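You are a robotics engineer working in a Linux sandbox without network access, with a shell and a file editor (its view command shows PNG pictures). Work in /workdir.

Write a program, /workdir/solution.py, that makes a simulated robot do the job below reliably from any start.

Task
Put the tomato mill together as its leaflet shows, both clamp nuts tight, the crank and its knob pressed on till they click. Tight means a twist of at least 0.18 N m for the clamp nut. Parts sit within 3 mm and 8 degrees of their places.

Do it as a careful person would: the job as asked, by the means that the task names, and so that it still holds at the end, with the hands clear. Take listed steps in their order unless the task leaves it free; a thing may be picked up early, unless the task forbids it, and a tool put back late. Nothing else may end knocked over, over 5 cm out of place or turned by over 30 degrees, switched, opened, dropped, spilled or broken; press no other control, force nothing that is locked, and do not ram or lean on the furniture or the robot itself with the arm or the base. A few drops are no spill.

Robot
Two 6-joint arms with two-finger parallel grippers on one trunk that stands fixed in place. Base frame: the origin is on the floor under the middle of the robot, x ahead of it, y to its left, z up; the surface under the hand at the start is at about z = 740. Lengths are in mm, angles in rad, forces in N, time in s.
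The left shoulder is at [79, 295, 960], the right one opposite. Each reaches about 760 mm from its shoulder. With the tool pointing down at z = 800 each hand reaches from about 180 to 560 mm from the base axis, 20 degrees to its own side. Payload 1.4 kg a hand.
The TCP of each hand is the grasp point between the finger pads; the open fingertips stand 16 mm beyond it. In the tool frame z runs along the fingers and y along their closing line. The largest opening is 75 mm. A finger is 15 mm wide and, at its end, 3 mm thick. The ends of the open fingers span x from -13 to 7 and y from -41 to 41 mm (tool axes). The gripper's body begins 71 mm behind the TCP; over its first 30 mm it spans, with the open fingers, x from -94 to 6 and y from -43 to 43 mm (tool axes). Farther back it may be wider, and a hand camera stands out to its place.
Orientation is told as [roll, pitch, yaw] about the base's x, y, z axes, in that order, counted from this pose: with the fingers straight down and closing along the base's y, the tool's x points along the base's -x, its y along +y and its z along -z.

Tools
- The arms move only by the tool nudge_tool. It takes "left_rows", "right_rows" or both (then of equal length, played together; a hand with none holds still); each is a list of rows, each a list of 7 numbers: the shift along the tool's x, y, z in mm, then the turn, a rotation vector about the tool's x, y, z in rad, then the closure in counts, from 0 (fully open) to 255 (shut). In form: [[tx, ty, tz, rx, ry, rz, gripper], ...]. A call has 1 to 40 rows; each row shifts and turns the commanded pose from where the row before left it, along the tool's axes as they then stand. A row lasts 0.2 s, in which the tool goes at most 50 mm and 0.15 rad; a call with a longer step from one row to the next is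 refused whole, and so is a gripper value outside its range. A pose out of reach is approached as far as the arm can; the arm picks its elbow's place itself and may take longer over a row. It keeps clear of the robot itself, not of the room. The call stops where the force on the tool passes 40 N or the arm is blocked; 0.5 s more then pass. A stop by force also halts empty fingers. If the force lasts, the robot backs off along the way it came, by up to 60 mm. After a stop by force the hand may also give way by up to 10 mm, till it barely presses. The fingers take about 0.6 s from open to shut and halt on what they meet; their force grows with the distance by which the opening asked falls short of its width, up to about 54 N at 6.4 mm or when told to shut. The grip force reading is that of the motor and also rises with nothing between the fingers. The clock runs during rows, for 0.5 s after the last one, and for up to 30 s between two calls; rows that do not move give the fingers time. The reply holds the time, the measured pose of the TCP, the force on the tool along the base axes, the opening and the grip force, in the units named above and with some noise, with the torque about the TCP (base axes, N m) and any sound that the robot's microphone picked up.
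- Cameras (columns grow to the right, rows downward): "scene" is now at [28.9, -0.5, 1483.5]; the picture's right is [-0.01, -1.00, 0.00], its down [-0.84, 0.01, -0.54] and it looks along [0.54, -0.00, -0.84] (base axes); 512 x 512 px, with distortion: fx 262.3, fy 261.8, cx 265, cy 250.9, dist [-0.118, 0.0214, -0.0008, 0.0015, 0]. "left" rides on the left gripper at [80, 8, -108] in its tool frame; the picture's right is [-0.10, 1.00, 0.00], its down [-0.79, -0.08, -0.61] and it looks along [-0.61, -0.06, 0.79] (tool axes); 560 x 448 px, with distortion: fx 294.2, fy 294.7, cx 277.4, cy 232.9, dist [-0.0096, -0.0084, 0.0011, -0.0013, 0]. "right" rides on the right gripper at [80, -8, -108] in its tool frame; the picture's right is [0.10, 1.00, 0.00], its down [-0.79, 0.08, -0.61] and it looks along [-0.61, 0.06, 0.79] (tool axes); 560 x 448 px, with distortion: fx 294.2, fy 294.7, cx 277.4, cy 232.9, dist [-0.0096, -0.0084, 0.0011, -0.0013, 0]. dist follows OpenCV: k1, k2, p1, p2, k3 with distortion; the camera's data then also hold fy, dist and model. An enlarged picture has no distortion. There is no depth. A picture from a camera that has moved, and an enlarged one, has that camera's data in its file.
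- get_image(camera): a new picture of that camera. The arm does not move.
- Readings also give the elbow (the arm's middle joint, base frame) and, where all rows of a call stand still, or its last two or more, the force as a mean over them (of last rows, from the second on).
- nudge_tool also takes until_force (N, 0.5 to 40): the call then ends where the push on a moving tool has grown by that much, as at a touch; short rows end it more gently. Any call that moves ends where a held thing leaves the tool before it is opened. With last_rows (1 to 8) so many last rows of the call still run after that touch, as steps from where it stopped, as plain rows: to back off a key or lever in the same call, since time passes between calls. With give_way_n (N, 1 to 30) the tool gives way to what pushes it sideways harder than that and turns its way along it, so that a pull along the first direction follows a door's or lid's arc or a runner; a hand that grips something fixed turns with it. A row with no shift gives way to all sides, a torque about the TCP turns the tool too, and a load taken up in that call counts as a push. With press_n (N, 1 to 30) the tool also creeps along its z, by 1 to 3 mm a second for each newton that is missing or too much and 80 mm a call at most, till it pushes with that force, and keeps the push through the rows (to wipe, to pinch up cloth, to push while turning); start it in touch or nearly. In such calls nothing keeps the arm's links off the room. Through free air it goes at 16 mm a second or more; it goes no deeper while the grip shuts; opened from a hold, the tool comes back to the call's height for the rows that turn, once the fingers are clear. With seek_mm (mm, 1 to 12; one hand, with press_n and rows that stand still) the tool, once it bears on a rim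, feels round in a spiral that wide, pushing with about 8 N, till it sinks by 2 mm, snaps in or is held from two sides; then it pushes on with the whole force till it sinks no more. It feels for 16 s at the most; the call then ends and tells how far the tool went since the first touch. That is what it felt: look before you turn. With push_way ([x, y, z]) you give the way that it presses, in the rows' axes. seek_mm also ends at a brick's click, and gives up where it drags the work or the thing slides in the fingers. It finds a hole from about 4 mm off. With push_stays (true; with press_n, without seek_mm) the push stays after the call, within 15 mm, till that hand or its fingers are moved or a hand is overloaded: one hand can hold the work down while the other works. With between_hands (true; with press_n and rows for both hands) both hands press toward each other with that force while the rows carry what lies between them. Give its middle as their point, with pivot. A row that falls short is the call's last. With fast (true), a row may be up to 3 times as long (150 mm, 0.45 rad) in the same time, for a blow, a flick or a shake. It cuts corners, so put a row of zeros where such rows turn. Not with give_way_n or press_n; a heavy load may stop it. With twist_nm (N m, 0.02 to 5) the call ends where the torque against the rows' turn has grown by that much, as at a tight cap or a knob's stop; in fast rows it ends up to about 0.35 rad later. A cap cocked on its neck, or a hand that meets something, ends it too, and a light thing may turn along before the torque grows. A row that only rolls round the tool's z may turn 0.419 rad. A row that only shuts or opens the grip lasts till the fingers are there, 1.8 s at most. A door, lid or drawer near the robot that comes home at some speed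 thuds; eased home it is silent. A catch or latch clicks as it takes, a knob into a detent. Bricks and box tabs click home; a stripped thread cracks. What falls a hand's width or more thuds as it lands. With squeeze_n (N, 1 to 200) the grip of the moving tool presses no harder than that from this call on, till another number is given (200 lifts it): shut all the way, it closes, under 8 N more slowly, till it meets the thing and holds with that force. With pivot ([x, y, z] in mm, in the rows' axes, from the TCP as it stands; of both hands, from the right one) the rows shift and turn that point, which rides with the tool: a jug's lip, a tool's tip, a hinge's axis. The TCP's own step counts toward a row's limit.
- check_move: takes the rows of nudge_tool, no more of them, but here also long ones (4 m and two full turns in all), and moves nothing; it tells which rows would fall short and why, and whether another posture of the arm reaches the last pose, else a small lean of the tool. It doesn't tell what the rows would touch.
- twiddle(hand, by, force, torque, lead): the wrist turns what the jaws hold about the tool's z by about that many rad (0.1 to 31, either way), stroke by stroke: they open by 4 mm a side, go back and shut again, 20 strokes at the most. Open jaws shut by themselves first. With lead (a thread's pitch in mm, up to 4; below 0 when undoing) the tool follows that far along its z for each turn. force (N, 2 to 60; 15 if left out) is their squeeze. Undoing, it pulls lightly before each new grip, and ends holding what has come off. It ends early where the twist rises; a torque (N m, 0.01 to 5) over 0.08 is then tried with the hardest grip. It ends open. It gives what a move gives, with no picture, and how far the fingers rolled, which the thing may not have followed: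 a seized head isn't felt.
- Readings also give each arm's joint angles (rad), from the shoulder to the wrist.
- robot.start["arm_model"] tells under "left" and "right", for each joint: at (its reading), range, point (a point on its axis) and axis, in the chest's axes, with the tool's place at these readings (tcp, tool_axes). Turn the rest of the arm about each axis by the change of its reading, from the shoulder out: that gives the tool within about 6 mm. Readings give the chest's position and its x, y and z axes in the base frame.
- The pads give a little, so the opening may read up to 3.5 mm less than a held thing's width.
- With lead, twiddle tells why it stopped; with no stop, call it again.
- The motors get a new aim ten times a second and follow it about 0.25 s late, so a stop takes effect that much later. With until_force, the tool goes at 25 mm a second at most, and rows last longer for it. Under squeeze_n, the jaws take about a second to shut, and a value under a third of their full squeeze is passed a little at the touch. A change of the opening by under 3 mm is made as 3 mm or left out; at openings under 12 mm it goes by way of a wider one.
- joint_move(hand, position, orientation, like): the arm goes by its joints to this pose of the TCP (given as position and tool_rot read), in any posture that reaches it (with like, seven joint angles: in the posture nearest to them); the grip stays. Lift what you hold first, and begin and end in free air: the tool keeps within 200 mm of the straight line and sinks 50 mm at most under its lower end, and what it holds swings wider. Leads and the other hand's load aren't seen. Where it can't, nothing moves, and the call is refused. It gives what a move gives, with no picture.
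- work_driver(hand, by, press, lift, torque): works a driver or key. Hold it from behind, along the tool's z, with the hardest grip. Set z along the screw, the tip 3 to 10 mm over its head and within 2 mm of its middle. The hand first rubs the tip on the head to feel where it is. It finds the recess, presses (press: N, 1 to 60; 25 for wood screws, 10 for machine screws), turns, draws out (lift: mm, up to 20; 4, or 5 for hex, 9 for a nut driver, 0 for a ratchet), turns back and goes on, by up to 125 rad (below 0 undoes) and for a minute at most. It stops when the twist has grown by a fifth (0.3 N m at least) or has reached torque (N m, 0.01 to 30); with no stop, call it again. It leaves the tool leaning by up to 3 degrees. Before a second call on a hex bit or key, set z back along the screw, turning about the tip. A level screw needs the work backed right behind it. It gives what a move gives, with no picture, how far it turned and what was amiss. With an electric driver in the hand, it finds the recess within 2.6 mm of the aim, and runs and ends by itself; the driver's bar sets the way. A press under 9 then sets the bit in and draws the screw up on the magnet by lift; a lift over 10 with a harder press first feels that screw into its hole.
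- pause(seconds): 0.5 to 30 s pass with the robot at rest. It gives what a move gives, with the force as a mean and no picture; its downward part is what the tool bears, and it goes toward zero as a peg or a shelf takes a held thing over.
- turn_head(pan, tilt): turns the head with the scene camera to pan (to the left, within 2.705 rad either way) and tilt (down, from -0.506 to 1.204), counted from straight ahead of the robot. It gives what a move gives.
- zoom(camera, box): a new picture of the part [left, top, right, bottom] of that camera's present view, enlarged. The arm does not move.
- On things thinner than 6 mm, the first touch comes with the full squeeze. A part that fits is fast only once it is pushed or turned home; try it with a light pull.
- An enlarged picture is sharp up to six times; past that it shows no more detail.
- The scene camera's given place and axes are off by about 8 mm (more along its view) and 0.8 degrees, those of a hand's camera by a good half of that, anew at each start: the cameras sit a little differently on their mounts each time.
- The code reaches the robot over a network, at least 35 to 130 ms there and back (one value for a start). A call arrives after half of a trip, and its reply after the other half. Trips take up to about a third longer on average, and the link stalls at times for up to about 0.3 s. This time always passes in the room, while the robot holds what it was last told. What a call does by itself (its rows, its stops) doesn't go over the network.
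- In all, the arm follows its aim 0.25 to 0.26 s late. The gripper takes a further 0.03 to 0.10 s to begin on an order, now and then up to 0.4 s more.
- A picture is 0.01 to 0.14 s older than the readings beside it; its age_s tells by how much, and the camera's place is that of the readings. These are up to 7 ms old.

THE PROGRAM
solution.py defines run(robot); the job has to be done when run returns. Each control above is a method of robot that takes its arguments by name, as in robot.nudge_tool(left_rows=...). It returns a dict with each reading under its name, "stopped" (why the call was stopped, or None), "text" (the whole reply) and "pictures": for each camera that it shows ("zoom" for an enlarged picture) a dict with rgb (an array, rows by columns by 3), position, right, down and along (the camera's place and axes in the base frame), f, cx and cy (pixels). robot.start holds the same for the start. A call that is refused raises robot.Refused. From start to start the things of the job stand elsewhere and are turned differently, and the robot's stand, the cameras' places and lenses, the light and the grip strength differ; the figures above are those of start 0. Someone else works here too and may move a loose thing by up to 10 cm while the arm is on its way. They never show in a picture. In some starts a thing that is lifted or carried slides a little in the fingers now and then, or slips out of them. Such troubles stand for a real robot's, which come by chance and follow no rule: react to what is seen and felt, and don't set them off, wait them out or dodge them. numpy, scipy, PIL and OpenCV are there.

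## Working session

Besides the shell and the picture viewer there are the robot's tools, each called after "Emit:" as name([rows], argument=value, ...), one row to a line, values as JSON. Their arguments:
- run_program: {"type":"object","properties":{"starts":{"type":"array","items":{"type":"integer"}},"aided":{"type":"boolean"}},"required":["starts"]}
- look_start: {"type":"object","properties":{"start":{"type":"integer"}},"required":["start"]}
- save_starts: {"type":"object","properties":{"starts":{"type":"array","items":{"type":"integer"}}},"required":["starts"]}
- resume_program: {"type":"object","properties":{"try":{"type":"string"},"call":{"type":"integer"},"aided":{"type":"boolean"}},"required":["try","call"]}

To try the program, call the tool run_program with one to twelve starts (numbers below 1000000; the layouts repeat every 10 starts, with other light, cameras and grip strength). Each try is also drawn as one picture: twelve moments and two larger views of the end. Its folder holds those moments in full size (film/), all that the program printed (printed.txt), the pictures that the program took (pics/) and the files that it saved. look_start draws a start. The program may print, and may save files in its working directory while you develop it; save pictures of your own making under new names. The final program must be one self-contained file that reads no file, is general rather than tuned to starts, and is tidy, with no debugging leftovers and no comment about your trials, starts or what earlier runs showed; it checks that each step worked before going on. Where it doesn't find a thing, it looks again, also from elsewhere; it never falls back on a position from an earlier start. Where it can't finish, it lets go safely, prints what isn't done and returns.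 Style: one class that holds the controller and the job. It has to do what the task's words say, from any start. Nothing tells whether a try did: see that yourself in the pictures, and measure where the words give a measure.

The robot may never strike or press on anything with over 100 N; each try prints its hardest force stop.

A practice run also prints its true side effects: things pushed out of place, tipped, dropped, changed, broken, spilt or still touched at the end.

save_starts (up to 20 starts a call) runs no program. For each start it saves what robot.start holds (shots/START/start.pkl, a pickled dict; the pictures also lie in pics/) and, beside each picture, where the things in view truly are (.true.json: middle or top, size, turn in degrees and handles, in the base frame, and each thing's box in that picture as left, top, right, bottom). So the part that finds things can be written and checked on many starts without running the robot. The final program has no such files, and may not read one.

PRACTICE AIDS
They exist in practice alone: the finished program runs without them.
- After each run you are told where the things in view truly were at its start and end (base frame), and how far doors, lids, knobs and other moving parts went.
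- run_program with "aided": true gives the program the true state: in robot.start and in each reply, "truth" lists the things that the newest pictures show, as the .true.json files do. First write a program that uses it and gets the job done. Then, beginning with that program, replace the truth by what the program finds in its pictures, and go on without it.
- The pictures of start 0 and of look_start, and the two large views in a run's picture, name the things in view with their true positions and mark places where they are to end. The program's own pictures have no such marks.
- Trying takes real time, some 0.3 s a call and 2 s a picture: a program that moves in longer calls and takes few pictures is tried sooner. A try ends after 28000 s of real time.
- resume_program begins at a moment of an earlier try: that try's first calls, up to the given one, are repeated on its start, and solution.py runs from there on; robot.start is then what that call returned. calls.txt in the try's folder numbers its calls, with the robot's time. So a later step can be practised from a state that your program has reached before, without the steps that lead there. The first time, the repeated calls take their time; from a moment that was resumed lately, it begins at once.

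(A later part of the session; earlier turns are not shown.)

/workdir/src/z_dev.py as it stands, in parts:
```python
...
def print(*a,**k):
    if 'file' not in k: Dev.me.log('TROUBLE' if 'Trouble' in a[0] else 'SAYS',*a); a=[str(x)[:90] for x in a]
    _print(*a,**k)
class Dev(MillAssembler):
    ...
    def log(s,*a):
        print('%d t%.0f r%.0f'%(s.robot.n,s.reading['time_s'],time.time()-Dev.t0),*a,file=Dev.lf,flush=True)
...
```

View /workdir/tmp/a.png

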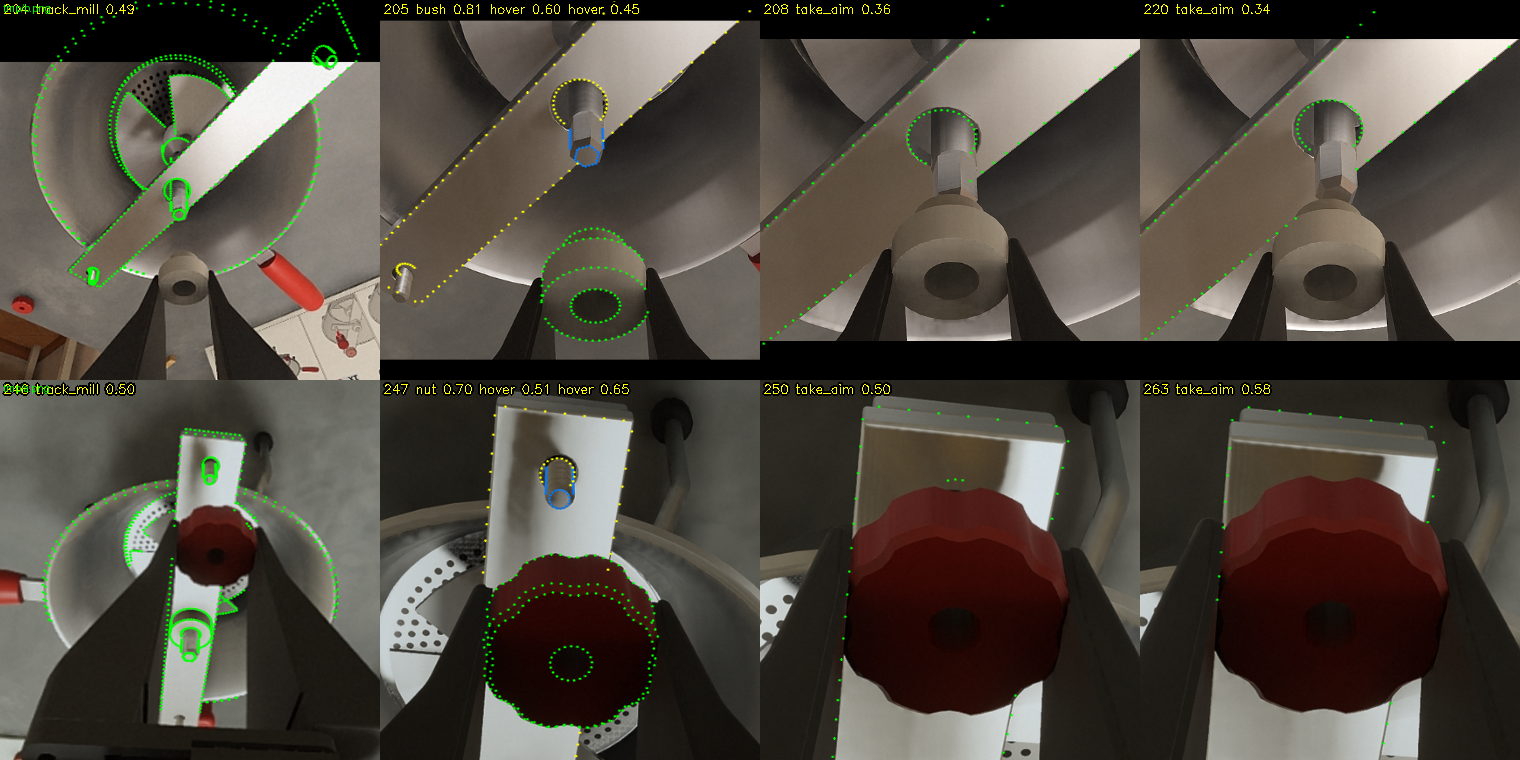

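```bash
cd /workdir && cat > tmp/z.py <<'EOF'
import glob,re,numpy as np,sys
rows={}
for d in sorted(glob.glob('/workdir/runs/%s*'%sys.argv[1])):
    z=None; o=[]; aims=[]
    for l in open(d+'/log.txt'):
        m=re.search(r'fit track_mill \[\S+ \S+ (\S+)\].*share (\S+)',l)
        if m: z=float(m.group(1))-740
        m=re.search(r'hold change \[(\S+) (\S+) (\S+) ',l)
        if m: hz=float(m.group(3)); first=True
        m=re.search(r'AIM change \[(\S+) (\S+)\]',l)
        if m and first: a=np.hypot(float(m.group(1)),float(m.group(2))); first=False
        m=re.search(r'SUNK (\w+).* height (\S+)',l)
        if m: last=(m.group(1),float(m.group(2)),z,hz,a)
        if 'IN BOWL' in l: rows.setdefault(last[0],[]).append(last[1:]+(int(d[-2:]),))
for k,v in rows.items():
    v=np.array(v); print(k,'h %.1f+-%.1f'%(v[:,0].mean(),v[:,0].std()),'h+z %.1f+-%.1f'%((v[:,0]+v[:,1]).mean(),(v[:,0]+v[:,1]).std()),'h+z+hz +-%.1f'%(v[:,0]+v[:,1]+v[:,2]).std(),'z %.1f+-%.1f'%(v[:,1].mean(),v[:,1].std()),'hz %.1f+-%.1f'%(v[:,2].mean(),v[:,2].std()),'aim',np.sort(v[:,3]).round(1))
EOF
python3 tmp/z.py 027;  f(){ W=110 tools/l $1 $2 $3 | sed 's/ Fm.*//; s/ t[0-9]* / /' | grep -v "mv[0-9]* \|learn\|STATE\|PICK"; }; f 027_start46 151 265; grep -A2 "fit track_mill" runs/027*/log.txt | grep -B3 "fit bar \[[-0-9.]\{3,4\} " | grep track_mill | cut -c15-110 | sed 's/log.txt.//; s/ t[0-9]* r[0-9]* *fit track_mill//; s/l0.0//' | paste - - 
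```

```text
disc h -0.1+-0.4 h+z 0.7+-0.5 h+z+hz +-0.6 z 0.8+-0.5 hz -0.7+-0.3 aim [0.5 0.5 1.5 1.6 1.7 1.7 1.8 1.8 2.3 2.5]
paddle h -0.7+-0.7 h+z 0.0+-0.8 h+z+hz +-0.9 z 0.7+-0.5 hz -2.0+-0.7 aim [0.5 0.5 0.8 1.  1.1 1.2 1.5 2.3 2.9 3. ]
bar h -0.9+-0.5 h+z -0.1+-0.6 h+z+hz +-1.4 z 0.8+-0.4 hz 0.3+-1.4 aim [0.6 0.8 0.9 1.  1.4 1.5 1.5 1.6 1.8 3.2]
bush h 1.5+-1.0 h+z 2.3+-0.9 h+z+hz +-1.1 z 0.8+-0.7 hz -0.4+-0.6 aim [0.  0.2 0.5 0.5 0.8 0.9 0.9 1.  1.6 1.7]
nut h 5.8+-0.8 h+z 6.6+-0.6 h+z+hz +-0.6 z 0.8+-0.9 hz -0.4+-0.5 aim [0.1 0.3 0.3 0.4 0.5 0.5 0.6 0.6 0.6 0.7 0.9 1.  1.1 1.2 1.2 1.2 1.5 1.6
 1.8 2. ]
crank h 1.4+-0.6 h+z 1.8+-0.7 h+z+hz +-0.7 z 0.4+-0.7 hz -0.7+-1.3 aim [0.3 0.4 0.5 1.1 1.3 1.4 2.7]
knob h 1.1+-0.6 h+z 1.5+-0.4 h+z+hz +-0.7 z 0.4+-0.9 hz -0.1+-0.5 aim [0.2 0.2 0.3 0.6 0.6 1.6 1.9]
151 fit track_mill [398.3 5.8 742.2] y0.1 l0.0 share 0.45 n605
151 fit paddle [398.7 6.3 788.2] y-178.6 l0.0 share 0.41 n259
151 IN BOWL paddle [-0.5 0.4 46.0] y-90.0 l0.0 seat [0.0 -0.0 46.0] y-90.0 l0.0 turned 0.0
152 TRUTH bowl [450 6] y-178 t0 z[740 870]; paddle [400 6] y1 t0 z[786 883];
153 grip r [398.6 6.9 926.9] y30.7 l19.2 lag [0.4 -0.1 -1.4] F [-1.2 -0.7 -0.5]
155 fit bar [556.7 -358.6 752.0] y6.2 l0.0 share 0.67 n152
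161 grip r [555.1 -359.4 762.1] y6.0 l15.0 lag [-2.2 -2.3 2.7] F [-0.7 1.2 -0.2]
165 fit track_mill [399.3 4.0 741.6] y0.1 l0.0 share 0.50 n678
165 fit track_mill [399.4 5.2 741.6] y-0.0 l0.0 share 0.55 n241
166 fit bar [1.1 0.1 7.2] y179.8 l165.5 share 0.61 n160
166 hold change [0.17 0.14 -2.92 0.16 -0.49 0.01]
169 fit take_aim [398.9 5.9 854.1] y0.0 l0.0 share 0.50 n147
169 AIM change [-0.54 0.68] height 39.5
181 SUNK bar height 16.0 miss [-0.8 -0.2 -16.0 -0.2 0.1 0.2]
185 STIR 3 False height 16.8
187 fit take_aim [399.2 5.9 854.1] y0.0 l0.0 share 0.59 n149
187 AIM change [0.30 0.07] height 22.9
192 SUNK bar height 16.3 miss [-0.2 -0.5 -16.3 -0.1 -0.2 0.1]
196 STIR 3 False height 17.1
198 fit take_aim [399.2 5.9 854.1] y-0.0 l0.0 share 0.53 n145
198 AIM change [0.09 0.02] height 23.3
209 SUNK bar height 15.8 miss [0.4 -0.8 -15.8 -0.4 0.7 -0.1]
213 STIR 3 False height 16.8
215 fit take_aim [399.3 5.9 854.1] y0.0 l0.0 share 0.59 n147
215 AIM change [0.02 -0.07] height 22.9
219 SUNK bar height 16.3 miss [0.0 -0.6 -16.3 -0.3 0.4 -0.0]
223 STIR 3 False height 17.1
225 fit take_aim [399.1 5.9 854.1] y0.0 l0.0 share 0.61 n144
225 AIM change [-0.16 0.06] height 25.4
229 SUNK bar height 16.5 miss [0.3 -0.7 -16.5 -0.0 -0.1 0.0]
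233 STIR 3 False height 16.9
235 fit take_aim [399.2 5.8 854.1] y0.0 l0.0 share 0.59 n146
235 AIM change [0.09 -0.15] height 25.5
239 fit track_mill [399.2 4.0 741.5] y-0.0 l0.0 share 0.53 n683
239 fit track_mill [399.0 5.9 741.0] y-0.0 l0.0 share 0.53 n211
240 fit bar [-0.1 0.1 7.7] y180.0 l165.9 share 0.64 n160
240 hold change [-1.21 -0.03 0.48 -0.11 -0.37 0.20]
243 fit take_aim [400.5 4.9 853.5] y-0.0 l0.0 share 0.49 n151
243 AIM change [1.50 -0.98] height 34.7
259 SUNK bar height 0.1 miss [0.5 0.4 -0.1 0.0 -0.0 -0.2]
261 grip r [398.8 2.5 862.3] y91.7 l13.9 lag [1.4 -0.0 -1.2] F [0.4 -1.2 -0.3]
264 fit track_mill [399.1 4.6 742.1] y0.0 l0.0 share 0.51 n574
264 fit bar [399.1 3.8 854.6] y91.6 l0.0 share 0.65 n140
264 IN BOWL bar [0.7 -0.1 112.5] y-179.9 l0.0 seat [0.0 0.0 112.5] y180.0 l0.0 turned 0.0
265 TRUTH bowl [450 6] y-178 t0 z[740 870]; bar [399 4] y92 t0 z[853 858];
40/180 [398.6 11.1 740.7] y-0.2  share 0.61 n665	40/180 [396.8 12.7 740.0] y0.0  share 0.59 n261
41/193 [402.3 7.3 740.2] y0.4  share 0.47 n665	41/193 [402.0 8.1 741.2] y0.0  share 0.55 n254
42/215 [402.5 5.4 740.0] y-0.6  share 0.53 n658	42/215 [401.8 6.4 740.6] y0.0  share 0.51 n261
43/196 [402.5 1.4 740.1] y-0.7  share 0.45 n680	43/196 [401.9 2.1 741.1] y0.0  share 0.57 n251
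44/165 [399.8 5.6 738.1] y0.4  share 0.43 n679	44/165 [397.8 5.9 740.9] y0.0  share 0.52 n213
45/152 [402.3 11.2 740.6] y-0.2  share 0.43 n669	45/152 [401.2 14.1 740.6] y0.0  share 0.58 n288
46/165 [399.3 4.0 741.6] y0.1  share 0.50 n678	46/165 [399.4 5.2 741.6] y-0.0  share 0.55 n241
46/239 [399.2 4.0 741.5] y-0.0  share 0.53 n683	46/239 [399.0 5.9 741.0] y-0.0  share 0.53 n211
47/154 [405.9 8.0 738.0] y-0.6  share 0.43 n676	47/154 [403.9 8.6 741.3] y0.0  share 0.55 n250
48/185 [403.3 2.9 739.5] y0.4  share 0.45 n679	48/185 [400.0 4.6 741.1] y0.0  share 0.51 n249
49/170 [401.8 3.5 742.3] y0.1  share 0.55 n684	49/170 [402.9 5.1 740.4] y-0.0  share 0.63 n225
```

```bash
cd /workdir && ls && wc -l src/*.py exp/*.py && cat build.sh
```

```text
__pycache__
build.sh
exp
pics
runs
shots
solution.py
src
start0
tmp
tools
   250 src/a_geometry.py
   200 src/b_edges.py
   112 src/c_parts.py
    65 src/d_finding.py
   124 src/e_calibration.py
   103 src/f_planning.py
   173 src/m_robot.py
   187 src/n_seeing.py
   168 src/o_handling.py
   187 src/p_fitting.py
   148 src/q_job.py
    92 src/z_dev.py
    54 exp/base.py
    24 exp/d1.py
     8 exp/d2.py
   108 exp/d3.py
    14 exp/e1.py
    24 exp/e2.py
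    28 exp/e3.py
    27 exp/e4.py
     7 exp/e5.py
     6 exp/full.py
     9 exp/quick.py
    15 exp/r.py
    28 exp/views.py
  2161 total
#!/bin/sh
# ./build.sh            -> final solution.py ; ./build.sh exp/x.py -> dev build
cd /workdir
if [ -z "$1" ]; then cat src/[a-y]_*.py > solution.py; else cat src/[a-y]_*.py src/z_dev.py "$@" > solution.py; fi
python3 -m py_compile solution.py && wc -l solution.py
```

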